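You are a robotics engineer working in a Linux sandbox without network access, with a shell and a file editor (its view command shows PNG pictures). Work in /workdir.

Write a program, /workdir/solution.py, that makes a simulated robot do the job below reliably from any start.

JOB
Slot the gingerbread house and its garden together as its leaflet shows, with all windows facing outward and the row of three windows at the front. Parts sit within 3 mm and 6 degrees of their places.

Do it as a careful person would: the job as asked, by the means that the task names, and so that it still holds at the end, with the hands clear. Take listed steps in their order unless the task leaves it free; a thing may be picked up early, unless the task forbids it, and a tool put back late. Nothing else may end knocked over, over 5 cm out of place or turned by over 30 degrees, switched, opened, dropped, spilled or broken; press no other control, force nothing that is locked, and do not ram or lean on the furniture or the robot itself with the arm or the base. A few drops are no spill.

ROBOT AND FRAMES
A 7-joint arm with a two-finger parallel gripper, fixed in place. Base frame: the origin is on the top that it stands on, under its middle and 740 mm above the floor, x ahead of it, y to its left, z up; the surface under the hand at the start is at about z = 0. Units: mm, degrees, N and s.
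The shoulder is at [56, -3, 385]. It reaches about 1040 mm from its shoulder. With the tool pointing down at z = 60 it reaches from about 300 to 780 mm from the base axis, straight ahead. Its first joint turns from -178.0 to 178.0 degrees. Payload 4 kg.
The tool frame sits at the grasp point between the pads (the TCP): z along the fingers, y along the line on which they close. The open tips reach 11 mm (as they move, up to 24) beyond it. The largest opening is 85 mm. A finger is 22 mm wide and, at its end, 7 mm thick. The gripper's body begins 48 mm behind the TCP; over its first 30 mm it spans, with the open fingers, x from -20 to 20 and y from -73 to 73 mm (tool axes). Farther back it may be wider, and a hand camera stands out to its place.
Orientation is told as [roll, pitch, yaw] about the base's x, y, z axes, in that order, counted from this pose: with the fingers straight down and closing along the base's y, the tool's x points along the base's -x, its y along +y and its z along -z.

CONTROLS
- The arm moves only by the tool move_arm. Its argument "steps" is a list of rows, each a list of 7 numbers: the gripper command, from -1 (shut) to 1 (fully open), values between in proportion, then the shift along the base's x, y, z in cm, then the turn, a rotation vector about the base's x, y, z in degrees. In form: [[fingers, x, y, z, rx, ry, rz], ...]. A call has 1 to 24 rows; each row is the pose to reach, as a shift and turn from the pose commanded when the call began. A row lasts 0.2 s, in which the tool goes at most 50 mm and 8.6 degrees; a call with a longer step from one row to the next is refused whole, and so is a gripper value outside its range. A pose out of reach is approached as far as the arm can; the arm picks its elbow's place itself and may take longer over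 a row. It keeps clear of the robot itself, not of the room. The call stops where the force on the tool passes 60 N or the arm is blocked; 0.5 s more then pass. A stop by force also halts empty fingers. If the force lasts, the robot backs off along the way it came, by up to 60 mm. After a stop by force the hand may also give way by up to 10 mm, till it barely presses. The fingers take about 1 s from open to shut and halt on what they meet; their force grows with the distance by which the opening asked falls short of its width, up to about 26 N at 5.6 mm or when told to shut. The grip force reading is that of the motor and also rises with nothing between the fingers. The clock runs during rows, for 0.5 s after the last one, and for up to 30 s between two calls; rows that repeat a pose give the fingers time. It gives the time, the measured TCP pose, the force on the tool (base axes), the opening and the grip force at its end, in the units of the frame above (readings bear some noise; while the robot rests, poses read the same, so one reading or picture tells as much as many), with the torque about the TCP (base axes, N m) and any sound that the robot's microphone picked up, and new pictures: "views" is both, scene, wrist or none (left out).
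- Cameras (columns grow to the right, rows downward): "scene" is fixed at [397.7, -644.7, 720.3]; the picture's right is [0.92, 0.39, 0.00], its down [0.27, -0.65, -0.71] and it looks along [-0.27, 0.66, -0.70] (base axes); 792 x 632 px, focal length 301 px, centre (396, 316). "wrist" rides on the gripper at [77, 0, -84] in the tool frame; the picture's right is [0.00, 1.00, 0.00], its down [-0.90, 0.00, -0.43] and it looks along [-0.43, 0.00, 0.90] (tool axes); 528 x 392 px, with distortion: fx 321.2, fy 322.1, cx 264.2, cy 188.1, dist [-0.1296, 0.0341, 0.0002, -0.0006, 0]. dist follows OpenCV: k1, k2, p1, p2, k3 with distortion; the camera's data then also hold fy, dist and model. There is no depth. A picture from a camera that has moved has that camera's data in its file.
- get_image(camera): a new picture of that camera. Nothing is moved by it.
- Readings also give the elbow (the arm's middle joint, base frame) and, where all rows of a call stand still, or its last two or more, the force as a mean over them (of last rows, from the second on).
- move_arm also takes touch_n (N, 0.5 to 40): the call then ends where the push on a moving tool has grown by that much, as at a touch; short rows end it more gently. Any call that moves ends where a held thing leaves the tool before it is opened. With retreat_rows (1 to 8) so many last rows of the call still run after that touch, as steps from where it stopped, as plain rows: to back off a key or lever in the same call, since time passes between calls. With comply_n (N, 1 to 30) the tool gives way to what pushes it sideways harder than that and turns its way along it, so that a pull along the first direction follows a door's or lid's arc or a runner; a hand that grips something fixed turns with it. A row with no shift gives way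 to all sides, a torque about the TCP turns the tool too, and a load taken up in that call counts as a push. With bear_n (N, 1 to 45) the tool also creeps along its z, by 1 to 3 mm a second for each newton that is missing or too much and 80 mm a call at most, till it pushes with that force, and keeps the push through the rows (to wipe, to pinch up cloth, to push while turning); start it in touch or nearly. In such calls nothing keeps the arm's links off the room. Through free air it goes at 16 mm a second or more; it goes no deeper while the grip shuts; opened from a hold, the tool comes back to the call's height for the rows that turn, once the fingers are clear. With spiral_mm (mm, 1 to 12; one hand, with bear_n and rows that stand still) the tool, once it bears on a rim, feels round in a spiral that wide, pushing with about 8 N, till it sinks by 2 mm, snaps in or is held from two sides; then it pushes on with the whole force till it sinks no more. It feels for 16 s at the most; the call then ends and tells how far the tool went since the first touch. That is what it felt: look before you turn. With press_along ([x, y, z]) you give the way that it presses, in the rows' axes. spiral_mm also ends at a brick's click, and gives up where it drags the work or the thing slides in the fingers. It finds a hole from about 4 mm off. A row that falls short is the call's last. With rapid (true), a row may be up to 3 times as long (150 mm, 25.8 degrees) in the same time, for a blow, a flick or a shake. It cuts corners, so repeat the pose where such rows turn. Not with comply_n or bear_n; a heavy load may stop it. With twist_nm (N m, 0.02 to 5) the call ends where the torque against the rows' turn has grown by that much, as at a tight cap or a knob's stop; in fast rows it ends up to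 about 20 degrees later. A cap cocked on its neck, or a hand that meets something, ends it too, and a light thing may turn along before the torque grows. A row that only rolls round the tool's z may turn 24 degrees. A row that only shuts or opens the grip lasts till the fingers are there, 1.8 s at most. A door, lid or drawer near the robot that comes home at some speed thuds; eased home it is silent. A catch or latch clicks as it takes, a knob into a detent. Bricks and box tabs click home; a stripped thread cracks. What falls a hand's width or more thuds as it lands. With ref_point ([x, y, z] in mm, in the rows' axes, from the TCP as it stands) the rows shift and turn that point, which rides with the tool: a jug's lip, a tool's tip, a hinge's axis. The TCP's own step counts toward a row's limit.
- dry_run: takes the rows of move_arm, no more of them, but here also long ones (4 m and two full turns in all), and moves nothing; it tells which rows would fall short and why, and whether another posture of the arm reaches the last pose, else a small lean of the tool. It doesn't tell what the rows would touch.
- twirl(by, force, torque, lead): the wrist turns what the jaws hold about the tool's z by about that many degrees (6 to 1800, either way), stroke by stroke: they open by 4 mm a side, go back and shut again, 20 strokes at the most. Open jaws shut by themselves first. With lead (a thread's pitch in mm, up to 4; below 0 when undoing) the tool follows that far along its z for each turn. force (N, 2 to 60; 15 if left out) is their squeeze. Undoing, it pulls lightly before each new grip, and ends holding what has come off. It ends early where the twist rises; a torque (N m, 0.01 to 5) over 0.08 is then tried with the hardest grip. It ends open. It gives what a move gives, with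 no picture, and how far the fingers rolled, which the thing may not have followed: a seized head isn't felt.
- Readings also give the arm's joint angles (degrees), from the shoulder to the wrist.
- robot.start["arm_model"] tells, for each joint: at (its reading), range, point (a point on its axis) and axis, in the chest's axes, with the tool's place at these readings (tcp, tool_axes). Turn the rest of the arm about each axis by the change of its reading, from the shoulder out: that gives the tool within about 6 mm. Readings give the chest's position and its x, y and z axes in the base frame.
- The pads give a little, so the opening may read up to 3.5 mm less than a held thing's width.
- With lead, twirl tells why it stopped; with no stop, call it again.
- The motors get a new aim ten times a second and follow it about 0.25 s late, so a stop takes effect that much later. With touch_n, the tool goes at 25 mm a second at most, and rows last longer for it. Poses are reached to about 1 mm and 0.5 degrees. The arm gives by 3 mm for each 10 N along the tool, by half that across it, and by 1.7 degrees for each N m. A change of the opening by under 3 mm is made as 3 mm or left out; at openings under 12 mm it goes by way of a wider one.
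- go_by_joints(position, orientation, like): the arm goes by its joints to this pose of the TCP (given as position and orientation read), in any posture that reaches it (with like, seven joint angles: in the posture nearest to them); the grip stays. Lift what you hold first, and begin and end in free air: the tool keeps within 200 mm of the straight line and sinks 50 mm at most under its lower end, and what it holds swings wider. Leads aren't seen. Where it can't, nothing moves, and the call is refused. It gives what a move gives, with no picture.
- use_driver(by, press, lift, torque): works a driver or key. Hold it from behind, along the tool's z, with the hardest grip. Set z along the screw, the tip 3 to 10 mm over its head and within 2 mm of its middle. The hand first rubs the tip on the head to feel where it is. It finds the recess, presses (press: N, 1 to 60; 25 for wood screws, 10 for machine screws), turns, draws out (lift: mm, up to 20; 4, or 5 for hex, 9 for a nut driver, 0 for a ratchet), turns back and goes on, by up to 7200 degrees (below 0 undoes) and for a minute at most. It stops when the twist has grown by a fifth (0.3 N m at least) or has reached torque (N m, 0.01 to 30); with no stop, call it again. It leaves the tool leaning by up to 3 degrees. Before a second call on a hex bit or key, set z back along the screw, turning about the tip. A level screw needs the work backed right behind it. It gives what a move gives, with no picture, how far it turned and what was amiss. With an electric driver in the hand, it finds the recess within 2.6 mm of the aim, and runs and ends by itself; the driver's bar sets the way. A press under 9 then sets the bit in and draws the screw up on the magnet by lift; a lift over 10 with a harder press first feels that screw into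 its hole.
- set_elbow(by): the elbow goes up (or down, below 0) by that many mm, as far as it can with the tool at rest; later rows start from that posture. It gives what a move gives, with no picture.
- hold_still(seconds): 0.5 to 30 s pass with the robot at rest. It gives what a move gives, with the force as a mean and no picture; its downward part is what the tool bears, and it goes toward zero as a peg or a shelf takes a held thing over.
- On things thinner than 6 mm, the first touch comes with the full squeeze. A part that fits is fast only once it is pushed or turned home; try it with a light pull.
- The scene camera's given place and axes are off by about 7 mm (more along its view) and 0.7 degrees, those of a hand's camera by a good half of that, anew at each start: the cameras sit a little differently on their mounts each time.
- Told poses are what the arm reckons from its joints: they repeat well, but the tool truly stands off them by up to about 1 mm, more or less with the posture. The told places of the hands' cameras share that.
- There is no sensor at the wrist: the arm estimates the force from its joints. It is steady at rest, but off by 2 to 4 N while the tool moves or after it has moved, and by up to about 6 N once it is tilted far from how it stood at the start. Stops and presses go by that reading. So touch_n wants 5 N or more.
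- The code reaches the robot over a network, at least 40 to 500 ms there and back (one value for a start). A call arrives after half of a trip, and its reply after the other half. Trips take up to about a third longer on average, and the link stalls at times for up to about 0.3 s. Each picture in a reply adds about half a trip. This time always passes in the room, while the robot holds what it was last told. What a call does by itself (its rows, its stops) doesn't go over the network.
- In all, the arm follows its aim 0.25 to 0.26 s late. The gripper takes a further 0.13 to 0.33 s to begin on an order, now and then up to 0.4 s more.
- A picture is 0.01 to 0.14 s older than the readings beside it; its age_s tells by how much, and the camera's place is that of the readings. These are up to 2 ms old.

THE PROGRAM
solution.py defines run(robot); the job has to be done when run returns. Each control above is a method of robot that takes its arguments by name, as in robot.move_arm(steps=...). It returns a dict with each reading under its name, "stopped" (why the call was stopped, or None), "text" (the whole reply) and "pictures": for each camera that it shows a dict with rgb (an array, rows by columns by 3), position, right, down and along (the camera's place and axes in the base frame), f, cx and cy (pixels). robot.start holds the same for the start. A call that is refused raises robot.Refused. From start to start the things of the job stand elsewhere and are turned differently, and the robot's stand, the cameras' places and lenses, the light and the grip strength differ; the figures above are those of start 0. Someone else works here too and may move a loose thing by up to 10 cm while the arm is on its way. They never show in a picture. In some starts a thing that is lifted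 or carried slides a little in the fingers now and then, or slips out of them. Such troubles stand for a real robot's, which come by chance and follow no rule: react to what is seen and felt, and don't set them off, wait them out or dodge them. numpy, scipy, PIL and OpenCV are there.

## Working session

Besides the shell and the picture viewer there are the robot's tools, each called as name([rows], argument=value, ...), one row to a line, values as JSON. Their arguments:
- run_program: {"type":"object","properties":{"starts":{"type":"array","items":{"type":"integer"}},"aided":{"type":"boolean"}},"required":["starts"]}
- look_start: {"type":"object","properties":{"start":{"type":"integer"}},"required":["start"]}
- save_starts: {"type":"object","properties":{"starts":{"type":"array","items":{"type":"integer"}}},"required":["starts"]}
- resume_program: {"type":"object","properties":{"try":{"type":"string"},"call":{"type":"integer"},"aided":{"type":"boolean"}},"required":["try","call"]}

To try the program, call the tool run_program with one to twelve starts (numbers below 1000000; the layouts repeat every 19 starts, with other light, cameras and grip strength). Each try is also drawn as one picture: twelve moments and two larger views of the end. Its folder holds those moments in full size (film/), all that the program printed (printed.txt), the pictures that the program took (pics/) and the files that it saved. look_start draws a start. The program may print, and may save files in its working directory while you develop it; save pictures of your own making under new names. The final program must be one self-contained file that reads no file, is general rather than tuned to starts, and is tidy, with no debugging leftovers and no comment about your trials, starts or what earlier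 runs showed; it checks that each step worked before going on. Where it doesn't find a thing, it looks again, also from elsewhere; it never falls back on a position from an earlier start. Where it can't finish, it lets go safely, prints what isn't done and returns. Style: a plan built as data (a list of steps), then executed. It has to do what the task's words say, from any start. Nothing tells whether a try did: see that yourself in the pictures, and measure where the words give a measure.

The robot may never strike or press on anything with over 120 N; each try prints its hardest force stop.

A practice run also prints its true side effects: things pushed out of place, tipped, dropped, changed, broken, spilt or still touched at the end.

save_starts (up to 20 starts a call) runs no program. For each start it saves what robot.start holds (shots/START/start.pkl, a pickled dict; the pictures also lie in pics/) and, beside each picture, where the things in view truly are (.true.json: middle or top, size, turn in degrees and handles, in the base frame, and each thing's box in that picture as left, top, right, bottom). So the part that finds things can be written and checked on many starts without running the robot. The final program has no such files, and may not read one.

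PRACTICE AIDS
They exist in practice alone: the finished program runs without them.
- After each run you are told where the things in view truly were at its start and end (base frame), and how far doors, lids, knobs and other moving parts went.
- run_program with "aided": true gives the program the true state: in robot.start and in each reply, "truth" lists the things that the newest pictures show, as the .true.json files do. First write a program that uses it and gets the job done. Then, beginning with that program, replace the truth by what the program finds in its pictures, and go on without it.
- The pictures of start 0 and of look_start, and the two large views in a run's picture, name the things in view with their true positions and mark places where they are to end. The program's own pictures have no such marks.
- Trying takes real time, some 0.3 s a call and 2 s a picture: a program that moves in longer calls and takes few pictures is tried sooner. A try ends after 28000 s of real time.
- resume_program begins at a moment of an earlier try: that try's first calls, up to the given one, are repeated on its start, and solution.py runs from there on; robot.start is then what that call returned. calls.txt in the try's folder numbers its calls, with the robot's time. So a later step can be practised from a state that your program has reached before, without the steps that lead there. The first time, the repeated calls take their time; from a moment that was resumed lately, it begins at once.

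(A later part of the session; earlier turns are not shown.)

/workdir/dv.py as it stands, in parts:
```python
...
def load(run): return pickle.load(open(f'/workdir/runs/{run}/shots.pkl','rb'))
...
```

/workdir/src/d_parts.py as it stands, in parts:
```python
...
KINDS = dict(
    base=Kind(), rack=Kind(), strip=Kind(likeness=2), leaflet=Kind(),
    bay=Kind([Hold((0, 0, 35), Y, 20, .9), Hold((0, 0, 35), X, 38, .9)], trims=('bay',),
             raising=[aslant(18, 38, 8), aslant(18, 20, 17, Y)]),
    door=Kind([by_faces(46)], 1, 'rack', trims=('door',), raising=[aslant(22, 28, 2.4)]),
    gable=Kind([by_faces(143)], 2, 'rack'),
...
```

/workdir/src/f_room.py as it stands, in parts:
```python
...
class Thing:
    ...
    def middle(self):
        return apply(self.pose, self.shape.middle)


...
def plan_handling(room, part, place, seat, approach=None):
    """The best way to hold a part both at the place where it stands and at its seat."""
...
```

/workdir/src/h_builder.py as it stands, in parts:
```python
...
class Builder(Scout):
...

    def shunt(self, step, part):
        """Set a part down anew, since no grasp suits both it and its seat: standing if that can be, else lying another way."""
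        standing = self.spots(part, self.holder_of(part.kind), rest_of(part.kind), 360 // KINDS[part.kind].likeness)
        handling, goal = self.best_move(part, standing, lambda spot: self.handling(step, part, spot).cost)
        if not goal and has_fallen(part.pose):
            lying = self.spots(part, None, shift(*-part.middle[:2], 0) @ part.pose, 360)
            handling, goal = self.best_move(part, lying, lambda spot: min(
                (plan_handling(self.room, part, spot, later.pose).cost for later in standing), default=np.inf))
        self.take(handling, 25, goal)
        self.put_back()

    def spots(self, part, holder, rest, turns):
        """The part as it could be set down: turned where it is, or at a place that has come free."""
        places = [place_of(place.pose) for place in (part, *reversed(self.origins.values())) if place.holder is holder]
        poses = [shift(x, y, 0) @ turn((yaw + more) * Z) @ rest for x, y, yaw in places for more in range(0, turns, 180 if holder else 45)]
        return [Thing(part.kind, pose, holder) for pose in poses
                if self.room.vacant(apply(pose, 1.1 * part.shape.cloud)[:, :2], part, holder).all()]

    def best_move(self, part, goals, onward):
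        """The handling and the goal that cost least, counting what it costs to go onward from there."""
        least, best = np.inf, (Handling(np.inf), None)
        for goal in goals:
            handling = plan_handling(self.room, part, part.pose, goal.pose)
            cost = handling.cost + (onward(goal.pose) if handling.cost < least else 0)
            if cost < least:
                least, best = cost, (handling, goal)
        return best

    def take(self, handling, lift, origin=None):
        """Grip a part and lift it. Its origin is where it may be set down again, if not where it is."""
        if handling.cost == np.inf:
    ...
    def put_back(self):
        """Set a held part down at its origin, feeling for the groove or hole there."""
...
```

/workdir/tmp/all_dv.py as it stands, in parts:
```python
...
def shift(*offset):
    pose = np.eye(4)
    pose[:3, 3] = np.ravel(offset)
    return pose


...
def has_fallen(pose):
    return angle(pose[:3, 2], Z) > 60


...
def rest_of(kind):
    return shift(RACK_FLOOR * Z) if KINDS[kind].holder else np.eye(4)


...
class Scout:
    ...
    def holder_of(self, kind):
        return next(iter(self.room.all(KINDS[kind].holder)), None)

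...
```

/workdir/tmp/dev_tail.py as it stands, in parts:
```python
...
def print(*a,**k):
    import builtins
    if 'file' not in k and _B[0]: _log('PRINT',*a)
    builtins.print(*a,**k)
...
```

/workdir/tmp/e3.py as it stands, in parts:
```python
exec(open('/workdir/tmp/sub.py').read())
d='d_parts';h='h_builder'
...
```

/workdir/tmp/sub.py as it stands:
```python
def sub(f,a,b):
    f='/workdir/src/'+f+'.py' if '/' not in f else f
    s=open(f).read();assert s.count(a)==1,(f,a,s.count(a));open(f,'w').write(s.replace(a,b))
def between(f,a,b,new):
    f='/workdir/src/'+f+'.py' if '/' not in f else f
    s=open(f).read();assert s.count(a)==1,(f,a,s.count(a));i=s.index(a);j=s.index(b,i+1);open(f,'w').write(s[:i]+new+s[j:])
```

```bash
cd /workdir; cat tmp/lt.py; echo ------; cat tmp/pt.py; echo -----; cat tmp/dev_tail.py; cat build.sh
```

```text
__name__='x';exec(open('/workdir/tmp/pt.py').read())
import collections
R=rooms();rng=np.random.default_rng(1);kind=sys.argv[1];step=[s for s in PLAN if s.kind==kind][0];res=collections.Counter();bad=[];tm=0
for n in list(R)[::int(sys.argv[2])]:
    b=builder(n,R[n]);dry(b,step.name);p=b.choose(step);o=p.pose;b.origins[p]=Thing(kind,o,p.holder);p.holder=None
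    k=0
    while k<int(sys.argv[3]):
        u=rng.random();xy=(o[:2,3]*u+b.seat(step)[:2,3]*(1-u))+rng.normal(size=2)*(40 if not KINDS[kind].holder=='rack' else 130)
        F=finders_for(kind);pose=shift(*xy,0)@turn(rng.uniform(0,360)*Z)@F[rng.integers(1,len(F))].rest
        if not b.room.vacant(apply(pose,p.shape.cloud)[:,:2],p).all() or norm(xy)<330: continue
        k+=1;p.pose=pose;t0=time.process_time();h,goal=try_shunt(b,step,p)
        res['none' if goal is None else 'lay' if has_fallen(goal.pose) else 'stand']+=1;tm=max(tm,time.process_time()-t0)
        d=np.min([norm(apply(q,s.cloud)[:,:2]-xy).min() for s,q in b.room.scene(p)])
        if goal is None: bad.append((n,round(norm(xy)),round((heading(pose[:3,2])-heading(xy)+180)%360-180),round(d)))
print(kind,dict(res),'fails (layout,r,heading,dist)',bad,f'{tm:.1f}s')
------
# planning test on the rooms of earlier runs
exec(open('/workdir/tmp/data.py').read())
class Fake:
    def __init__(s,st): s.start=st
def rooms():
    got={}
    for d in sorted(glob.glob('/workdir/runs/0[2-9]*_start*'),reverse=True):
        n=int(d.split('start')[1])%19
        if n in got or not os.path.exists(d+'/fits.pkl'): continue
        sn=pickle.load(open(d+'/fits.pkl','rb')).get('snap',{}).get('bay window')
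        if sn: got[n]=sn['things']
    for p in glob.glob('/workdir/tmp/room_*.pkl'):
        n=int(p.split('start')[1][:-4])%19
        if n not in got: got[n]=[(k,pose,None) for k,pose in pickle.load(open(p,'rb'))]
    return dict(sorted(got.items()))
def builder(n,things,jit=None):
    b=Builder(Fake(pickle.load(open(f'/workdir/shots/{n}/start.pkl','rb'))));b.room.floor=0
    for k,p,h in things: b.room.things.append(Thing(k,np.array(p) if jit is None else jit@p,b.holder_of(k)))
    b.base=b.room.things[0];return b
class Stop(Exception): pass
def try_shunt(b,step,p):
    out=[]
    def take(h,l,goal=None): out.append((h,goal));raise Stop
    b.take=take
    with suppress(Stop): b.shunt(step,p)
    return out[0]
def dry(b,upto=None):
    line=''
    for step in PLAN:
        if step.name==upto: return line
        p=b.choose(step);h=b.handling(step,p,p.pose);o=p.pose
        if h.cost==np.inf:
            g,goal=try_shunt(b,step,p)
            line+=f"{step.name} SHUNT {g.cost:.0f}"+(f"+{b.handling(step,p,goal.pose).cost:.0f} " if goal else ' FAIL ')
        elif h.cost>9: line+=f"{step.name} {h.cost:.0f} "
        b.origins[p]=Thing(p.kind,o,p.holder);p.pose=b.seat(step);p.holder=b.base;b.placed[step.name]=p
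    return line
if __name__=='__main__':
    R=rooms();print('missing',[n for n in range(19) if n not in R])
    for n,t in R.items():
        if n%2==int(sys.argv[1]): t0=time.process_time();print(n,place_of(t[0][1]).round(),dry(builder(n,t)),f'{time.process_time()-t0:.0f}s',flush=True)
-----


# ---- development wrapper
import pickle as _p, time as _t, sys as _s, traceback as _tb
np.set_printoptions(precision=2,suppress=True,linewidth=200)
_FITS=[];_NAME={id(s):k for k,s in SHAPES.items()};_B=[None]
class Rec:
    def __init__(s,r): s.r=r;s.start=r.start;s.Refused=r.Refused;s.shots=[];s.log=[]
    def __getattr__(s,n):
        def f(**k):
            try: o=getattr(s.r,n)(**k)
            except s.r.Refused as e: _log('  refused',n,str(e)[:80]);raise
            if 'wrist' in (o.get('pictures') or {}): o['shot']=len(s.shots);s.shots.append(o)
            if o.get('stopped'): _log('  STOP',n,o['stopped'][:90],o['wrist_force'],o['width'],o['grasp_force'])
            s.log.append((n,k,{a:b for a,b in o.items() if a not in('pictures','truth')}))
            return o
        return f
_LOG=open('dev.txt','w',buffering=1)
def _log(*a):
    r=_B[0].arm.robot if _B[0] else None
    print(f"[{len(r.log)}|{len(r.shots)-1}|{_B[0].arm.reply['time_s']:.0f}]" if r else '',*a,file=_LOG)
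_vi=View.__init__
def _vinit(s,reply,mount): _vi(s,reply,mount);s.shot=reply.get('shot',-1)
View.__init__=_vinit
_fit=fit
def fit(views,shape,start,spread,others=(),spans=(8,3),prior=None,**kw):
    f=_fit(views,shape,start,spread,others,spans,prior,**kw)
    fr=_s._getframe(1)
    while fr.f_code.co_name.startswith('<') or fr.f_code.co_name=='hunt': fr=fr.f_back
    _FITS.append(dict(by=fr.f_code.co_name,shots=[v.shot for v in views],kind=_NAME[id(shape)],start=start,spread=spread,others=[(_NAME[id(a)],b) for a,b in others],riders=[(_NAME[id(a)],b) for a,b in kw.get('riders',())],play=kw.get('play'),spans=spans,prior=prior,pose=f.pose,q=f.quality,e=f.edges,c=f.colours,n=f.count,cov=f.spread))
    return f
def _wrap(cls,name,after):
    old=getattr(cls,name)
    def new(s,*a,**k):
        n=len(_FITS);t=_t.process_time()
        try: o=old(s,*a,**k)
        except Trouble as e: _log(' !',name,e,[(f['kind'],round(f['q'],2)) for f in _FITS[n:][-5:]]);raise
        after(s,a,o,_FITS[n:],_t.process_time()-t);return o
    setattr(cls,name,new)
_q=lambda F:' '.join(f"{f['kind'][:5]}{f['q']:.2f}/{f['n']}" for f in F)
_wrap(Scout,'calibrate',lambda s,a,o,F,t:_log('calib',six_of(inv(told_mount(s.arm.robot.start))@s.mount),place_of(s.base.pose),sum(f['q']>.5 and f['n']>200 for f in F[len(F)//2:])))
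_wrap(Scout,'search',lambda s,a,o,F,t:_log('search',a[0],' '.join(f'{f.quality:.2f}{place_of(f.pose).round().astype(int).tolist()}'.replace(' ','') for f in o[:3]),f'{t:.1f}s'))
_wrap(Scout,'track',lambda s,a,o,F,t:_log('  track',_q(F),six_of(inv(F[0]['start'])@F[0]['pose'])))
_best=lambda F:max(F,key=lambda f:f['q'])
_wrap(Builder,'see_held',lambda s,a,o,F,t:_log('  held',_q(F[:1]),six_of(inv(F[0]['start'])@F[0]['pose']),'F',s.arm.reply['grasp_force'],'h',(inv(s.entry(_ST[0]))@s.held.pose)[2,3].round(1),'Wz',s.arm.reply['wrist_force'][2],*(['SLID' if s.held.pose is not F[0]['pose'] else 'best',round(_best(F[1:])['q'],2),six_of(inv(F[0]['start'])@_best(F[1:])['pose'])] if len(F)>1 else [])))
_wrap(Builder,'squeeze',lambda s,a,o,F,t:_log('  squeeze',round(a[0].width-s.arm.opening,1),s.arm.reply['grasp_force'],s.arm.reply['width'],'tilt',round(angle(s.arm.aim[:3,2],-Z)*np.sign(-s.arm.aim[2,0])),a[0].width))
_wrap(Builder,'see_seat',lambda s,a,o,F,t:_log('  seat',_q(F),'off',six_of(inv(s.entry(a[0]))@s.held.pose) if s.held else '',*(['hosts',six_of(inv(s.base.pose@a[0].seat)@s.seat(a[0]))[[0,1,2,5]]] if a[0].hosts else [])))
_wrap(Builder,'enter',lambda s,a,o,F,t:_log('  ENTER',o))
_wrap(Builder,'see_placed',lambda s,a,o,F,t:_log('  sits',len(F[-1]['shots']),'views',o))
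_wrap(Builder,'shunt',lambda s,a,o,F,t:_log('  SHUNTED',place_of(a[1].pose),t))
_wrap(Builder,'put_back',lambda s,a,o,F,t:F and _log('  PUT BACK'))
_wrap(Builder,'check',lambda s,a,o,F,t:_log('PLACED',a[0].name,_q([_best([f for f in F if f['kind']==a[0].kind])]),six_of(inv(s.base.pose@a[0].seat)@s.placed[a[0].name].pose)))
_wrap(Builder,'choose',lambda s,a,o,F,t:_log('choose',a[0].name,place_of(o.pose),f'{t:.1f}s'))
_ST=[None];_SNAP={}
def print(*a,**k):
    import builtins
    if 'file' not in k and _B[0]: _log('PRINT',*a)
    builtins.print(*a,**k)
_tc=trim_contrast
def trim_contrast(*a):
    c=_tc(*a);_log('  trim',round(c,2));return c
_init=Builder.__init__
def _binit(s,r): _init(s,r);_B[0]=s
Builder.__init__=_binit
_as=Builder.assemble
def _asm(s,step):
    if not set(step.hosts)<=set(s.placed): return
    _ST[0]=step;T=s.room.things;ix=lambda t:None if t is None else T.index(t)
    _SNAP[step.name]=dict(call=len(s.arm.robot.log),mount=s.mount.copy(),things=[(t.kind,t.pose.copy(),ix(t.holder)) for t in T],placed={k:ix(t) for k,t in s.placed.items()},origins={ix(k):(o.pose.copy(),ix(o.holder)) for k,o in s.origins.items()},aim=s.arm.aim.copy(),opening=s.arm.opening)
    try: _as(s,step)
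    except Missing: raise
    except Trouble as e: print('SKIP',step.name,e)
Builder.assemble=_asm
_run=run
def run(robot):
    r=Rec(robot);t=_t.time()
    try: _run(r)
    except Exception: print(_tb.format_exc()[-300:])
    b=_B[0];print('placed',len(b.placed),'calls',len(r.log),'pics',len(r.shots),'sim',b.arm.reply['time_s'],'real',round(_t.time()-t),'cpu',round(_t.process_time()))
    _p.dump(r.shots,open('shots.pkl','wb'));_p.dump(r.log,open('log.pkl','wb'))
    _p.dump(dict(mount=b.mount,snap=_SNAP,fits=_FITS,things=[(t.kind,t.pose) for t in b.room.things],placed={k:t.pose for k,t in b.placed.items()}),open('fits.pkl','wb'))

def _resume(blob,names=None):
    import base64
    d=_p.loads(base64.b64decode(blob));A=np.array
    def init(s,r):
        now=r.start;r.start=d['start'];_init(s,r);_B[0]=s;r.start=s.arm.reply=now
    def survey(s):
        s.mount=A(d['mount']);T=s.room.things=[Thing(k,A(p)) for k,p,h in d['things']];g=lambda i:None if i is None else T[i]
        for t,(k,p,h) in zip(T,d['things']): t.holder=g(h)
        s.base=T[0];s.room.floor=0;s.placed={k:T[i] for k,i in d['placed'].items()};s.origins={T[i]:Thing(T[i].kind,A(p),g(h)) for i,(p,h) in d['origins'].items()}
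        s.arm.aim=A(d['aim']);s.arm.opening=d['opening'];PLAN[:]=[st for st in PLAN if st.name not in s.placed and (names is None or st.name in names)]
    Builder.__init__=init;Builder.survey=survey


def _drop(plan):
    """plan: step name -> (dx, dy, height, lean): let go of the part above its origin (or a table spot), leaning"""
    old=Builder.insert
    def insert(s,step):
        if step.name in plan:
            x,y,h,lean,yaw=plan.pop(step.name);o=s.origins[s.held].pose
            base=shift(x,y,h)@turn(yaw*Z) if norm((x,y))>200 else shift(x,y,h)@o@turn(yaw*Z)
            for k in range(0,360,45):
                tool=base@turn(k*Z)@turn(lean*s.hold.across)@s.grasp
                if s.arm.linkage.strain(tool)<6 and s.room.gaps([tool],40,10,s.held,s.grasp).min()>=10: break
            s.travel(tool);w=s.arm.opening;s.arm.follow([],hold=5,opening=w+15);s.arm.follow([],hold=5,opening=w);_log('DROPPED',tool[:3,3]);s.check_grip()
        old(s,step)
    Builder.insert=insert
#!/bin/bash
# build.sh [dev [extra]]
cd /workdir
cat src/a_frames.py src/b_shapes.py src/c_vision.py src/c_search.py src/d_parts.py src/e_arm.py src/f_room.py src/g_scout.py src/h_builder.py > tmp/all.py
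cp tmp/all.py solution.py
if [ -n "$1" ]; then cat tmp/dev_tail.py >> solution.py; fi
if [ -n "$2" ]; then echo "$2" >> solution.py; fi
python -m pyflakes tmp/all.py 2>/dev/null; python -c "compile(open('solution.py').read(),'s','exec')"
```

```bash
cd /workdir; cat > tmp/e1.py <<'EOF'
exec(open('/workdir/tmp/sub.py').read())
between('h_builder','    def shunt(self, step, part):','    def spots(self','''    def shunt(self, step, part):
        """Set a part down anew, since no grasp suits both it and its seat: standing if that can be, else lying another way."""
        standing = self.spots(part, self.holder_of(part.kind), rest_of(part.kind), 360 // KINDS[part.kind].likeness)
        handling, goal = self.best_move(part, standing, lambda spot: self.handling(step, part, spot).cost)
        if not goal and has_fallen(part.pose):
            lying = self.spots(part, None, shift(*-part.middle[:2], 0) @ part.pose, 360)
            handling, goal = self.best_move(part, lying, lambda spot: min(
                (plan_handling(self.room, part, spot, later.pose).cost for later in standing[:3]), default=np.inf))
        self.take(handling, 25, goal)
        self.put_back()

''')
sub('h_builder','''        """The handling and the goal that cost least, counting what it costs to go onward from there."""''','''        """A handling and a goal that cost little, counting what it costs to go onward from there."""''')
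sub('h_builder','''                least, best = cost, (handling, goal)
        return best
''','''                least, best = cost, (handling, goal)
            if least < 12:
                break
        return best
''')
EOF
cat tmp/sub.py; python tmp/e1.py; sed -n '/def shunt/,/def take/p' src/h_builder.py; ./build.sh; cat tmp/data.py | head -20
(OMP_NUM_THREADS=1 timeout 400 python tmp/lt.py pillar_box 6 3 > tmp/lt1.txt 2>&1 &) ; OMP_NUM_THREADS=1 timeout 400 python tmp/lt.py pillar_box 7 1; cat tmp/lt1.txt
```

```text
def sub(f,a,b):
    f='/workdir/src/'+f+'.py' if '/' not in f else f
    s=open(f).read();assert s.count(a)==1,(f,a,s.count(a));open(f,'w').write(s.replace(a,b))
def between(f,a,b,new):
    f='/workdir/src/'+f+'.py' if '/' not in f else f
    s=open(f).read();assert s.count(a)==1,(f,a,s.count(a));i=s.index(a);j=s.index(b,i+1);open(f,'w').write(s[:i]+new+s[j:])
    def shunt(self, step, part):
        """Set a part down anew, since no grasp suits both it and its seat: standing if that can be, else lying another way."""
        standing = self.spots(part, self.holder_of(part.kind), rest_of(part.kind), 360 // KINDS[part.kind].likeness)
        handling, goal = self.best_move(part, standing, lambda spot: self.handling(step, part, spot).cost)
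        if not goal and has_fallen(part.pose):
            lying = self.spots(part, None, shift(*-part.middle[:2], 0) @ part.pose, 360)
            handling, goal = self.best_move(part, lying, lambda spot: min(
                (plan_handling(self.room, part, spot, later.pose).cost for later in standing[:3]), default=np.inf))
        self.take(handling, 25, goal)
        self.put_back()

    def spots(self, part, holder, rest, turns):
        """The part as it could be set down: turned where it is, or at a place that has come free."""
        places = [place_of(place.pose) for place in (part, *reversed(self.origins.values())) if place.holder is holder]
        poses = [shift(x, y, 0) @ turn((yaw + more) * Z) @ rest for x, y, yaw in places for more in range(0, turns, 180 if holder else 45)]
        return [Thing(part.kind, pose, holder) for pose in poses
                if self.room.vacant(apply(pose, 1.1 * part.shape.cloud)[:, :2], part, holder).all()]

    def best_move(self, part, goals, onward):
        """A handling and a goal that cost little, counting what it costs to go onward from there."""
        least, best = np.inf, (Handling(np.inf), None)
        for goal in goals:
            handling = plan_handling(self.room, part, part.pose, goal.pose)
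            cost = handling.cost + (onward(goal.pose) if handling.cost < least else 0)
            if cost < least:
                least, best = cost, (handling, goal)
            if least < 12:
                break
        return best

    def take(self, handling, lift, origin=None):
exec(open('/workdir/dv.py').read())
RUNS=['014_start%d'%s for s in (0,3,4,7,10,13)]+['015_start%d'%s for s in (16,18,9)]
KIND={'gingerbread base':'base','gingerbread gable':'gable','gingerbread front wall':'front_wall','gingerbread back wall':'back_wall','gingerbread roof':'roof','chimney stack':'stack','wafer chimney pot':'pot','biscuit railing':'railing','iced biscuit door':'door','gingerbread bay window':'bay','tree trunk biscuit':'trunk','tree crown biscuit':'crown','liquorice lamp post':'lamp'}
def truth(S):
    d={}
    for s in S:
        T=s['truth'];T=T['things'] if isinstance(T,dict) else T
        for t in T: d[t['name'],tuple(t['centre'])]=t
    out=[]
    for t in d.values():
        k=KIND.get(t['name'],'pillar_box' if 'pillar' in t['name'] or 'post box' in t['name'] else t['name'])
        p=P(*t['centre'][:2],t['foot_top_z'][0],t['yaw'])
        out.append((k,p@shift(0,2,0) if k=='roof' else p))
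    return out
def calib(S,mount,B):
    for spans in ((20,10,4),(4,2)):
        V=[View(s,mount) for s in S];obs=[]
        for v in V:
            f=fit([v],SHAPES['base'],B,[9,9,9,2,2,2],spans=spans)
            if f.quality>.5 and f.count>250: obs.append((v.tool,inv(v.camera)@f.pose,f.spread+np.diag([.3,.3,.3,.1,.1,.06])**2))
pillar_box {'stand': 3} fails (layout,r,heading,dist) [] 1.2s
```

```bash
cd /workdir; sleep 60; cat tmp/lt1.txt; ps aux | grep lt.py | head; sed -i 's/^        d=np.min/        print(n,round(norm(xy)),round((heading(pose[:3,2])-heading(xy)+180)%360-180),"none" if goal is None else "lay" if has_fallen(goal.pose) else "stand",round(h.cost,1),round(time.process_time()-t0,1),flush=True)\n        d=np.min/' tmp/lt.py; OMP_NUM_THREADS=1 timeout 200 python tmp/lt.py pillar_box 6 3
```

```text
pillar_box {'stand': 11, 'lay': 1} fails (layout,r,heading,dist) [] 2.5s
agent    11227  0.0  0.0   4320  2656 ?        S    15:41   0:00 grep lt.py
0 634 -110 stand 3.8 0.6
0 589 64 stand 3.7 0.7
0 619 102 stand 3.7 0.6
6 652 76 stand 3.7 0.6
6 732 -107 stand 3.8 0.5
6 702 0 lay 7.3 2.4
12 713 89 stand 3.8 0.5
12 868 -125 stand 4.6 0.2
12 697 88 stand 3.7 0.6
18 569 142 stand 6.9 0.7
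18 604 -86 stand 3.8 0.6
18 603 147 stand 4.9 0.6
pillar_box {'stand': 11, 'lay': 1} fails (layout,r,heading,dist) [] 2.4s
```

```bash
cd /workdir; export OMP_NUM_THREADS=1; (for k in pillar_box pot lamp door; do timeout 130 python tmp/lt.py $k 2 3 > tmp/lt_$k.txt 2>&1; done) & (for k in stack bay railing crown; do timeout 130 python tmp/lt.py $k 2 2 > tmp/lt_$k.txt 2>&1; done); wait; for k in pillar_box pot lamp door stack bay railing crown; do echo == $k; wc -l < tmp/lt_$k.txt; grep -c stand tmp/lt_$k.txt; grep -E "none|fails" tmp/lt_$k.txt; done
```

```text
== pillar_box
21
12
4 799 -80 none inf 13.7
10 663 111 none inf 19.7
== pot
7
5
4 613 -46 none inf 21.8
== lamp
18
16
== door
31
10
6 443 157 none inf 0.1
8 868 -106 none inf 0.1
16 719 -2 none inf 0.1
16 802 1 none inf 0.1
16 828 -104 none inf 0.1
door {'lay': 16, 'stand': 9, 'none': 5} fails (layout,r,heading,dist) [(6, 443, 157, 27), (8, 868, -106, 307), (16, 719, -2, 41), (16, 802, 1, 135), (16, 828, -104, 271)] 1.6s
== stack
21
16
4 763 -41 none inf 3.9
8 526 65 none inf 16.3
14 529 -129 none inf 11.9
stack {'stand': 15, 'none': 3, 'lay': 2} fails (layout,r,heading,dist) [(4, 763, -41, 32), (8, 526, 65, 22), (14, 529, -129, 26)] 16.3s
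== bay
21
13
0 807 14 none inf 0.5
0 648 11 none inf 0.6
4 635 20 none inf 1.2
6 851 54 none inf 0.6
bay {'none': 4, 'lay': 4, 'stand': 12} fails (layout,r,heading,dist) [(0, 807, 14, 57), (0, 648, 11, 40), (4, 635, 20, 25), (6, 851, 54, 37)] 4.9s
== railing
21
11
18 846 89 none inf 0.9
railing {'stand': 10, 'lay': 9, 'none': 1} fails (layout,r,heading,dist) [(18, 846, 89, 334)] 11.1s
== crown
21
15
6 545 -133 none inf 3.4
14 560 59 none inf 4.1
crown {'stand': 14, 'none': 2, 'lay': 4} fails (layout,r,heading,dist) [(6, 545, -133, 29), (14, 560, 59, 34)] 14.2s
```

```bash
cd /workdir; cat tmp/res.py; ./build.sh dev "$(python tmp/res.py 026_start55 'pillar box' 'pillar box' 'lamp post')"; tail -c 200 solution.py
```

```text
# res.py run step [names...] -> extra line for build.sh; prints the call number on stderr
import sys,pickle,base64,numpy as np
run,step=sys.argv[1:3];d=pickle.load(open(f'/workdir/runs/{run}/fits.pkl','rb'))['snap'][step]
st=pickle.load(open(f"/workdir/shots/{int(run.split('start')[1])%19}/start.pkl",'rb'))
st={k:v for k,v in st.items() if k not in('text','truth')};st['pictures']={'wrist':{k:v for k,v in st['pictures']['wrist'].items() if k!='rgb'}};d['start']=st
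def L(o):
    if isinstance(o,np.ndarray): return o.tolist()
    if isinstance(o,np.generic): return o.item()
    if isinstance(o,dict): return {k:L(v) for k,v in o.items()}
    if isinstance(o,(list,tuple)): return [L(v) for v in o]
    return o
print('call',d['call'],file=sys.stderr);print(f"_resume({base64.b64encode(pickle.dumps(L(d)))!r},{sys.argv[3:] or None})")
mZmZHwFugAAAAAABljAl0b29sX2F4ZXOUXZQoXZQoR7/wAAAAAAAARz9AYk3S8an8Rz8aNuLrHEMtZV2UKEc/QGJN0vGp/Ec/8AAAAAAAAEcAAAAAAAAAAGVdlChHvxo24uscQy1HAAAAAAAAAABHv/AAAAAAAABlZXV1dS4=',['pillar box', 'lamp post'])call 571
```

resume_program(try="026_start55", call=571, aided=true)

```text
start 55: the program ran to its end; ended at 1315 s after 102 calls; force stops 0; side effects: none; picture: runs/028_start55/film.png
truly, at the start (base frame, mm): gingerbread base middle [336.0, 281.0, 12.0], turned 86.0 degrees; gingerbread gable middle [248.0, -113.0, 95.0], turned 86.0 degrees; gingerbread gable middle [259.0, 43.0, 95.0], turned 86.0 degrees; gingerbread front wall middle [343.0, -121.0, 60.0], turned 86.0 degrees; gingerbread back wall middle [354.0, 39.0, 60.0], turned 86.0 degrees; gingerbread roof middle [403.0, 527.0, 14.0], turned -97.0 degrees; chimney stack middle [544.0, 240.0, 15.0], turned 134.0 degrees; biscuit railing middle [506.0, -152.0, 24.0], turned 86.0 degrees; gingerbread roof middle [202.0, 521.0, 14.0], turned -103.0 degrees; chimney stack middle [316.0, 573.0, 15.0], turned -179.0 degrees; wafer chimney pot middle [293.0, 451.0, 15.0], turned -122.0 degrees; biscuit railing middle [513.0, -52.0, 24.0], turned 86.0 degrees; iced biscuit door middle [520.0, 48.0, 39.0], turned 86.0 degrees; gingerbread bay window middle [550.0, 476.0, 28.0], turned 125.0 degrees; tree trunk biscuit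 middle [435.0, -102.0, 43.0], turned 86.0 degrees; tree crown biscuit middle [442.0, 8.0, 34.0], turned 86.0 degrees
truly, at the end (base frame, mm): gingerbread base middle [335.0, 281.0, 12.0], turned 86.0 degrees; gingerbread gable middle [292.0, 230.0, 102.0], turned 176.0 degrees; gingerbread gable middle [299.0, 338.0, 102.0], turned -4.0 degrees; gingerbread front wall middle [343.0, 281.0, 79.0], turned 86.0 degrees; gingerbread back wall middle [247.0, 287.0, 79.0], turned -94.0 degrees; gingerbread roof middle [254.0, 286.0, 161.0], turned -94.0 degrees; chimney stack middle [292.0, 230.0, 192.0], turned 86.0 degrees; wafer chimney pot middle [291.0, 230.0, 211.0], turned -66.0 degrees; biscuit railing middle [430.0, 252.0, 37.0], turned -94.0 degrees; gingerbread roof middle [336.0, 281.0, 161.0], turned 86.0 degrees; chimney stack middle [299.0, 338.0, 192.0], turned 86.0 degrees; wafer chimney pot middle [300.0, 338.0, 211.0], turned -133.0 degrees; biscuit railing middle [435.0, 327.0, 39.0], turned -94.0 degrees; iced biscuit door middle [355.0, 306.0, 46.0], turned 86.0 degrees; gingerbread bay window middle [359.0, 259.0, 40.0], turned 86.0 degrees; tree trunk biscuit middle [388.0, 196.0, 50.0], turned 86.0 degrees
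pillar box: it has slipped out of the fingers
placed 18 calls 102 pics 40 sim 1314.6 real 225 cpu 10
```

```bash
cd /workdir; cat runs/028_start55/dev.txt | cut -c1-220
```

```text
[0|-1|1120] choose pillar box [562.77 682.53  85.25] 0.1s
[4|0|1131]   track pilla0.82/51 [ 0.24 -0.26 -0.   -0.   -0.23  2.78]
[9|1|1151]   track pilla0.93/104 [-0.11  0.18  0.14 -0.02  0.41 -0.85]
[10|2|1153]   track pilla0.76/148 [ 0.09  0.09  0.21 -0.1  -0.28 -1.74]
[11|3|1154]   track pilla0.94/148 [ 0.77  0.14 -0.13 -0.06 -0.01  3.59]
[12|4|1156]   track pilla0.84/147 [-0.74 -0.1   0.25 -0.11 -0.06 -4.42]
[13|4|1158]   squeeze 1.3 4.8 24.0 tilt 30 23.4
[14|5|1160]   held pilla0.71/133 [ 0.12  0.17  0.43 -0.12 -0.11  0.15] F 5.2 h 14.4 Wz -1.4
[15|5|1161]   STOP go_by_joints the held thing left the tool; the commanded pose is now the measured one [1.9, 0.7, -1.6] 22.1 0.1
[20|5|1171] PRINT pillar box: it has slipped out of the fingers
[24|6|1176] search pillar_box 0.53[502,426,33] 0.46[528,383,-149] 0.29[525,402,149] 0.6s
[27|7|1182] choose pillar box [500.85 426.51  32.17] 1.5s
[30|8|1187]   track pilla0.74/72 [-0.2  -0.22  0.11  0.29  0.19 -0.07]
[33|9|1193]   track pilla0.63/119 [ 0.85  0.02 -0.64 -1.25 -0.36  0.23]
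[34|10|1195]   track pilla0.80/110 [-0.66  1.5   3.58 -0.92 -0.3  -0.35]
[35|11|1196]   track pilla0.62/122 [ 0.28 -0.91 -2.65  0.53  0.17  0.03]
[36|12|1198]   track pilla0.79/120 [-0.29  0.86  2.41 -0.3  -0.2  -0.03]
[41|12|1203]   squeeze 0.8 0.8 21.1 tilt 33 21.8
[42|13|1204]   held pilla0.95/92 [ 0.28  0.15  0.08  0.03 -0.14  0.04] F 0.9 h 24.7 Wz -0.5
[45|14|1213]   held pilla0.80/93 [ 0.14  0.33 -0.05  0.64  0.18  0.05] F 1.6 h 22.6 Wz -3.0
[46|15|1215]   held pilla0.77/94 [ 0.05  0.42 -0.1   0.77  0.31  0.09] F 1.3 h 3.3 Wz -2.3
[47|16|1217]   held pilla0.74/95 [ 0.17  0.45 -0.14  0.81  0.14  0.07] F 1.3 h -3.9 Wz -1.6
[48|17|1218]   held pilla0.70/95 [0.35 0.   0.17 0.19 0.05 0.1 ] F 1.5 h -10.1 Wz 0.9
[48|17|1218]   ENTER True
[50|17|1222]   PUT BACK
[50|17|1222]   SHUNTED [500.74 426.31  32.36] 1.504340128
[53|18|1227]   track pilla0.85/57 [ 0.14 -1.11  0.18  0.7   0.01  0.62]
[56|19|1236]   track pilla0.94/88 [ 0.58  0.45  0.81  0.21  0.16 -0.25]
[57|20|1238]   track pilla0.86/134 [-0.27 -0.02  0.84  0.15  0.22 -0.31]
[58|20|1240]   squeeze 1.3 4.7 23.6 tilt 0 23.4
[59|21|1241]   held pilla0.91/114 [ 0.24  0.01  0.35 -0.21  0.06  0.01] F 4.5 h 14.3 Wz 0.4
[62|22|1246]   held pilla0.96/113 [ 0.29 -0.15 -0.   -0.49 -0.2  -0.08] F 4.8 h 44.8 Wz -0.8
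[62|22|1246]   seat base0.83/446 off [-0.18 -0.28 44.34  0.05 -0.08 -0.12]
[63|23|1247]   held pilla0.86/113 [ 0.47 -0.14  0.12 -0.41 -0.37 -0.18] F 5.0 h 14.4 Wz 0.2
[63|23|1247]   seat base0.79/499 off [ 0.44 -0.29 14.36  0.09 -0.3  -0.22]
[64|24|1249]   held pilla0.84/113 [ 0.45 -0.25  0.15 -0.54 -0.33  0.03] F 5.1 h 14.8 Wz 0.9
[64|24|1249]   seat base0.80/503 off [ 0.25  0.43 14.64 -0.04 -0.21 -0.01]
[65|25|1251]   held pilla0.86/113 [ 0.48 -0.13  0.11 -0.43 -0.37 -0.08] F 4.6 h 14.0 Wz 1.2
[65|25|1251]   seat base0.79/496 off [ 0.4  -0.13 14.26  0.05 -0.31 -0.11]
[66|26|1252]   held pilla0.96/94 [ 0.58 -0.04  0.01 -0.34 -0.56 -0.12] F 4.8 h 7.7 Wz 0.2
[67|27|1254]   held pilla0.95/92 [ 0.46 -0.16  0.13 -0.51 -0.44 -0.06] F 4.9 h 0.9 Wz 3.1
[67|27|1254]   ENTER True
[72|28|1263]   seat base0.71/372 off 
[72|28|1263]   sits 1 views [ 0.4  -0.46  0.42 -0.54 -0.42 -0.03]
[72|28|1263] PLACED pillar box pilla0.89/57 [ 0.4  -0.46  0.42 -0.54 -0.42 -0.03]
[72|28|1263] choose lamp post [349.59 659.21  26.26] 0.1s
[75|29|1270]   track lamp0.86/45 [ 0.24 -1.64  0.01 -0.79 -0.07 -4.31]
[78|30|1275]   track lamp0.81/67 [-0.22  0.1   0.11 -0.72 -0.57  0.24]
[79|31|1277]   track lamp0.75/113 [ 0.    0.72  0.1  -0.42 -0.37 -0.69]
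[80|31|1280]   squeeze 3.5 4.5 19.2 tilt 9 20.5
[81|32|1281]   held lamp0.85/101 [-0.65  0.27  0.   -0.    0.43 -0.09] F 4.8 h 17.0 Wz 0.1
[85|33|1291]   held lamp0.81/100 [-0.75  0.39  0.09  0.12  0.56 -0.19] F 4.9 h 44.4 Wz -0.1
[85|33|1291]   seat base0.77/394 off [-0.99 -0.34 44.79  0.36  0.48 -0.52]
[86|34|1293]   held lamp0.87/101 [-0.41 -0.05 -0.22 -0.22  0.28 -0.05] F 4.8 h 14.6 Wz 0.6
[86|34|1293]   seat base0.80/408 off [-0.01 -0.08 14.5  -0.37 -0.02  0.61]
[87|35|1294]   held lamp0.85/98 [ 0.15 -0.62 -0.13 -0.53 -0.04 -0.1 ] F 4.9 h 8.4 Wz 2.8
[88|36|1296]   held lamp0.82/93 [-0.1  -0.45 -0.05 -0.42  0.13 -0.13] F 5.0 h 2.1 Wz 5.0
[88|36|1296]   ENTER True
[98|38|1310]   seat base0.70/346 off 
[98|38|1310]   sits 1 views [-0.1  -0.3  -1.43 -0.95  0.05 -0.19]
[101|39|1313]   seat base0.68/347 off 
[101|39|1313]   sits 1 views [-0.1  -0.21 -1.15 -0.81  0.2  -0.57]
[101|39|1313] PLACED lamp post lamp0.76/54 [-0.1  -0.21 -1.15 -0.81  0.2  -0.57]
[102|39|1315] PRINT placed 18 calls 102 pics 40 sim 1314.6 real 225 cpu 10
```

View /workdir/runs/028_start55/film.png

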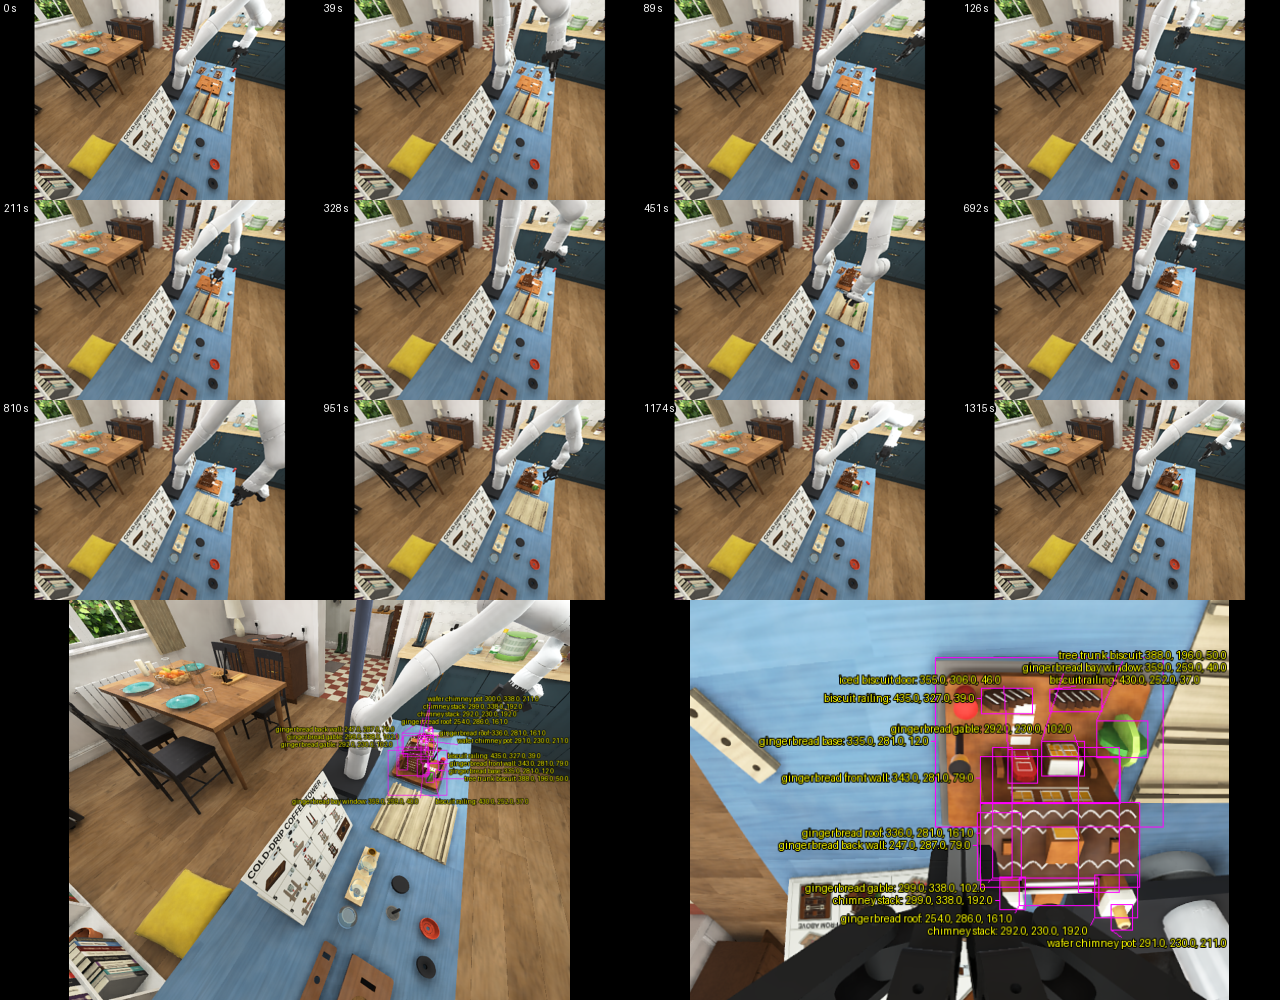

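```bash
cd /workdir; cat tmp/fin.py; python tmp/fin.py 026 2>&1 | cut -c1-250 | head -60; grep -n "railing" runs/026_start55/dev.txt | cut -c1-200; cat runs/026_start55/printed.txt | head
```

```text
# true end places of the parts, told from their planned seats (last picture that lists each)
exec(open('/workdir/dv.py').read())
WORD=dict(bay='bay',door='door',gable='gable',back_wall='back wall',front_wall='front wall',roof='roof',stack='stack',pot='pot',trunk='trunk',crown='crown',railing='railing',pillar_box='pillar',lamp='lamp')
out={s.name:[] for s in PLAN}
for r in sorted(glob.glob(f'runs/{sys.argv[1]}_*')):
    S=load(r[5:]);B=[t for s in S for t in s.get('truth',[]) if t['name']=='gingerbread base']
    if not B: continue
    base=P(*B[-1]['centre'][:2],0,B[-1]['yaw']);R=pickle.load(open(r+'/fits.pkl','rb'));mine=R['things'][0][1]
    base=min((base@turn(a*Z) for a in(0,90,180,270)),key=lambda b:norm(b[:3,0]-mine[:3,0]))
    for st in PLAN:
        goal=apply(st.seat,SHAPES[st.kind].middle)
        c=[(apply(inv(base),t['centre'])-goal,t['tilt']) for s in S for t in s.get('truth',[]) if WORD[st.kind] in t['name'] and 'stack' not in t['name'].replace(WORD[st.kind],'')]
        c=[x for x in c if norm(x[0])<12]
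        if c: out[st.name].append(' '.join(f'{v:.0f}' for v in c[-1][0]+.001).replace('-0','0')+f'/{c[-1][1]}')
for k,v in out.items(): print(f'{k:13s}',' | '.join(v))
bay window    0 2 0/0 | 0 2 0/0 | 0 1 0/0 | 1 1 0/0 | 0 1 0/0 | 0 1 0/0 | 0 1 0/0 | 0 1 0/0 | 1 1 0/0 | 0 0 0/0 | 0 0 0/0 | 1 2 0/0
door          -1 2 0/0 | 0 2 0/0 | 0 2 0/0 | 0 1 0/0 | 0 0 0/0 | 0 1 0/0 | 0 2 0/0 | 0 2 0/0 | 0 1 0/0 | -1 1 0/0 | 0 1 0/0 | 1 1 0/0
left gable    0 1 0/0 | 0 1 0/0 | -1 0 0/0 | 0 0 0/0 | 1 1 0/0 | 0 0 0/0 | 0 2 0/0 | 0 1 0/0 | 1 1 0/0 | 0 0 0/0 | 0 1 0/0 | 1 2 0/0
right gable   0 1 0/0 | 0 1 0/0 | -1 2 0/0 | -1 1 0/0 | 0 0 0/0 | 0 2 0/0 | 1 2 0/0 | 0 2 0/0 | 1 1 0/0 | -1 0 0/0 | 0 1 0/0 | 0 1 0/0
back wall     1 1 1/0 | -1 1 1/0 | -1 1 1/0 | 0 1 1/0 | 0 0 1/0 | 1 1 1/0 | 0 1 1/0 | 0 1 1/0 | 1 1 1/0 | -1 0 1/0 | 0 0 1/0 | 3 1 1/0
front wall    1 2 1/0 | -1 2 1/0 | 0 1 1/1 | 0 1 1/0 | 0 1 1/0 | 0 3 1/0 | 1 3 1/0 | 0 1 1/1 | -1 0 1/0 | 0 1 1/0 | 0 3 1/0
back roof     0 2 -1/38 | -1 2 -1/38 | -1 2 -1/38 | -1 2 -1/38 | 1 2 -1/38 | 0 2 -1/38 | 0 3 -1/38 | 0 3 -1/38 | 1 2 -1/38 | -1 1 -1/38 | 0 2 -1/38
front roof    0 0 -1/38 | 0 0 -1/38 | -1 -1 -1/38 | 0 -1 -1/38 | 0 0 -1/38 | 0 0 -1/38 | 1 0 -1/38 | 0 1 -1/38 | 0 0 -1/38 | -1 -1 -1/38 | 0 0 -1/38 | 0 0 -1/38
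left stack    1 1 0/0 | 0 1 0/0 | -1 0 0/0 | 0 0 0/0 | 0 2 0/0 | 0 0 0/0 | 0 2 0/0 | 1 0 0/0 | 0 0 0/0 | 0 0 0/0 | 0 0 0/0 | 2 1 0/0
right stack   0 0 0/0 | 0 1 0/0 | 0 1 0/0 | 0 1 0/0 | 1 1 0/0 | 0 0 0/0 | 1 2 0/0 | 0 2 0/0 | 1 1 0/0 | 0 -1 0/0 | 0 1 0/0 | 0 1 0/0
left pot      2 0 0/0 | 0 1 0/0 | 0 0 0/0 | 0 0 0/0 | 1 1 0/0 | 0 0 0/0 | 1 1 0/0 | 1 0 0/0 | 1 1 0/0 | -1 -1 0/0 | 0 0 0/0 | 2 1 0/0
right pot     0 0 0/0 | 0 1 0/0 | 0 1 0/0 | 0 1 0/0 | 1 1 0/0 | 0 0 0/0 | 1 2 0/0 | 1 1 0/0 | 1 1 0/0 | 0 -1 0/0 | 0 -1 0/0 | 0 1 0/0
trunk         0 2 0/0 | -1 2 0/0 | 0 0 0/0 | 1 0 0/0 | 0 1 0/0 | 1 1 0/0 | 0 1 0/0 | 0 1 0/0 | 0 0 0/0 | -1 0 0/0 | 0 1 0/0 | 0 1 0/0
crown         0 2 0/0 | 1 0 0/0
left railing  0 1 -1/0 | 0 1 -1/0 | 0 0 -1/0 | 1 0 -1/0 | 0 0 -1/0 | 0 0 -1/0 | 0 1 -1/0 | 1 1 -1/0 | 0 0 -1/0 | 0 1 -1/0 | 0 1 -1/0 | -1 2 -1/0
right railing 0 1 -1/0 | -1 2 -1/0 | 1 1 -1/0 | 1 1 -1/0 | 0 0 -1/0 | 1 1 -1/0 | 1 1 -1/0 | 1 1 -1/0 | 0 0 -1/0 | -1 0 -1/0 | 0 1 -1/0 | -1 1 -1/0
pillar box    
lamp post     
22:[67|19|126] search railing 0.83[505,-152,-94] 0.80[511,-53,-95] 0.79[506,-152,86] 0.5s
23:[67|19|126] search railing 0.80[511,-53,-95] 0.77[511,-52,86] 0.30[510,-71,-94] 0.5s
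337:[462|187|905] choose left railing [ 505.29 -151.77  -94.04] 0.7s
356:[492|199|968] PLACED left railing raili0.84/83 [ 0.26 -0.08  0.2   0.74 -0.2   0.04]
357:[492|199|968] choose right railing [511.27 -52.65 -94.62] 0.2s
368:[511|206|1004] PRINT right railing: it has slid in the fingers
399:[533|223|1050] choose right railing [513.67 -52.52 -93.84] 0.2s
401:[539|225|1059] search railing 0.86[514,-48,86] 0.80[514,-48,-94] 0.37[513,-64,-94] 0.1s
429:[571|241|1118] PLACED right railing raili0.78/84 [-0.32 -0.58  0.47 -0.13  0.22  0.73]
right railing: it has slid in the fingers
pillar box: it has slipped out of the fingers
Not done: pillar box, lamp post (a pillar box is nowhere to be seen)
placed 16 calls 747 pics 292 sim 1455.2 real 1800 cpu 116
```

```bash
cd /workdir; cat > tmp/q1.py <<'EOF'
exec(open('/workdir/dv.py').read())
for run,sl in (('028_start55',slice(None)),('026_start55',slice(195,260))):
    S=load(run);last=None
    for s in S[sl]:
        T=[(t['centre'],t['tilt'],t['yaw']) for t in s.get('truth',[]) if 'railing' in t['name']]
        if T and T!=last: print(run,s['shot'],s['time_s'],T);last=T
EOF
python tmp/q1.py; ls runs/028_start55; head -c 600 runs/028_start55/calls.txt
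```

```text
028_start55 0 1130.8 [([430.0, 252.0, 37.0], 13, -94.0), ([435.0, 327.0, 40.0], 27, -94.0)]
028_start55 27 1253.8 [([430.0, 252.0, 37.0], 13, -94.0), ([435.0, 327.0, 40.0], 28, -94.0)]
028_start55 28 1262.9 [([430.0, 252.0, 37.0], 13, -94.0), ([435.0, 327.0, 39.0], 28, -94.0)]
028_start55 38 1309.9 [([430.0, 252.0, 37.0], 12, -94.0), ([435.0, 327.0, 39.0], 29, -94.0)]
026_start55 195 952.0 [([433.0, 255.0, 58.0], 2, -94.0), ([513.0, -52.0, 24.0], 0, 86.0)]
026_start55 196 953.4 [([431.0, 256.0, 46.0], 2, -93.0), ([513.0, -52.0, 24.0], 0, 86.0)]
026_start55 197 954.8 [([431.0, 255.0, 41.0], 2, -93.0), ([513.0, -52.0, 24.0], 0, 86.0)]
026_start55 198 956.4 [([430.0, 255.0, 33.0], 2, -93.0), ([513.0, -52.0, 24.0], 0, 86.0)]
026_start55 199 967.7 [([430.0, 255.0, 31.0], 0, -93.0), ([513.0, -52.0, 24.0], 0, 86.0)]
026_start55 203 991.5 [([430.0, 255.0, 31.0], 0, -93.0), ([513.0, -52.0, 49.0], 0, 86.0)]
026_start55 204 1000.5 [([430.0, 255.0, 31.0], 0, -93.0), ([449.0, 323.0, 91.0], 2, -94.0)]
026_start55 205 1002.3 [([430.0, 255.0, 31.0], 0, -93.0), ([439.0, 323.0, 57.0], 2, -93.0)]
026_start55 206 1003.7 [([430.0, 255.0, 31.0], 0, -93.0), ([435.0, 323.0, 46.0], 3, -93.0)]
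026_start55 207 1013.9 [([430.0, 255.0, 31.0], 0, -93.0), ([513.0, -43.0, 39.0], 1, 88.0)]
026_start55 208 1015.5 [([430.0, 255.0, 31.0], 0, -93.0), ([513.0, -43.0, 24.0], 2, 88.0)]
026_start55 209 1017.2 [([430.0, 255.0, 31.0], 0, -93.0), ([513.0, -43.0, 25.0], 2, 88.0)]
026_start55 210 1021.8 [([430.0, 255.0, 31.0], 0, -93.0), ([513.0, -35.0, 30.0], 18, 87.0)]
026_start55 211 1023.6 [([430.0, 255.0, 31.0], 0, -93.0), ([514.0, -35.0, 27.0], 16, 88.0)]
026_start55 212 1025.9 [([430.0, 255.0, 31.0], 0, -93.0), ([514.0, -35.0, 32.0], 12, 87.0)]
026_start55 213 1027.7 [([430.0, 255.0, 31.0], 0, -93.0), ([514.0, -35.0, 26.0], 12, 87.0)]
026_start55 214 1030.0 [([430.0, 255.0, 31.0], 0, -93.0), ([513.0, -35.0, 33.0], 12, 87.0)]
026_start55 215 1031.7 [([430.0, 255.0, 31.0], 0, -93.0), ([514.0, -35.0, 26.0], 11, 87.0)]
026_start55 216 1034.0 [([430.0, 255.0, 31.0], 0, -93.0), ([516.0, -34.0, 37.0], 9, 87.0)]
026_start55 217 1035.7 [([430.0, 255.0, 31.0], 0, -93.0), ([515.0, -33.0, 36.0], 3, 87.0)]
026_start55 218 1038.1 [([430.0, 255.0, 31.0], 0, -93.0), ([510.0, -51.0, 38.0], 2, 87.0)]
026_start55 219 1039.8 [([430.0, 255.0, 31.0], 0, -93.0), ([511.0, -51.0, 35.0], 0, 87.0)]
026_start55 220 1041.5 [([430.0, 255.0, 31.0], 0, -93.0), ([515.0, -52.0, 39.0], 0, 87.0)]
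026_start55 221 1043.1 [([430.0, 255.0, 31.0], 0, -93.0), ([516.0, -52.0, 35.0], 0, 87.0)]
026_start55 222 1044.8 [([430.0, 255.0, 31.0], 0, -93.0), ([510.0, -51.0, 38.0], 0, 87.0)]
026_start55 223 1046.3 [([430.0, 255.0, 31.0], 0, -93.0), ([510.0, -51.0, 36.0], 0, 87.0)]
026_start55 224 1055.5 [([430.0, 255.0, 31.0], 0, -93.0), ([513.0, -47.0, 24.0], 0, 86.0)]
026_start55 230 1083.3 [([430.0, 255.0, 31.0], 0, -93.0), ([514.0, -48.0, 49.0], 1, 86.0)]
026_start55 231 1092.2 [([430.0, 255.0, 31.0], 0, -93.0), ([449.0, 323.0, 91.0], 2, -94.0)]
026_start55 232 1094.0 [([430.0, 255.0, 31.0], 0, -93.0), ([438.0, 324.0, 58.0], 3, -93.0)]
026_start55 233 1095.4 [([430.0, 255.0, 31.0], 0, -93.0), ([436.0, 323.0, 46.0], 3, -93.0)]
026_start55 234 1097.5 [([430.0, 255.0, 31.0], 0, -93.0), ([435.0, 323.0, 46.0], 2, -93.0)]
026_start55 235 1099.6 [([430.0, 255.0, 31.0], 0, -93.0), ([436.0, 323.0, 45.0], 0, -92.0)]
026_start55 237 1103.2 [([430.0, 255.0, 31.0], 0, -93.0), ([436.0, 323.0, 46.0], 1, -92.0)]
026_start55 238 1105.0 [([430.0, 255.0, 31.0], 0, -93.0), ([436.0, 322.0, 46.0], 1, -92.0)]
026_start55 239 1106.5 [([430.0, 255.0, 31.0], 0, -93.0), ([435.0, 323.0, 39.0], 2, -92.0)]
026_start55 240 1108.0 [([430.0, 255.0, 31.0], 0, -93.0), ([435.0, 323.0, 32.0], 2, -93.0)]
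026_start55 241 1117.7 [([430.0, 255.0, 31.0], 0, -93.0), ([434.0, 323.0, 31.0], 0, -93.0)]
calls.txt
dev.txt
film
film.png
fits.pkl
log.pkl
pics
printed.txt
shots.pkl
solution.py
1 1.6 s move_arm
2 2.4 s move_arm
3 6.6 s go_by_joints
4 10.0 s move_arm
5 11.0 s move_arm
6 12.9 s move_arm
7 15.0 s go_by_joints
8 16.0 s move_arm
9 17.8 s move_arm
10 19.7 s go_by_joints
11 22.6 s move_arm
12 23.5 s move_arm
13 24.5 s move_arm
14 27.8 s go_by_joints
15 28.8 s move_arm
16 29.7 s move_arm
17 32.5 s go_by_joints
18 33.5 s move_arm
19 34.4 s move_arm
20 37.0 s go_by_joints
21 38.0 s move_arm
22 38.9 s move_arm
23 41.5 s go_by_joints
24 42.5 s move_arm
25 43.4 s move_arm
26 45.9 s go_by_joints
27 46.9 s move_arm
28 47.8 s move_arm
29 50.0 s go_by_joints
30 51.0 s move_arm
31 51.
```

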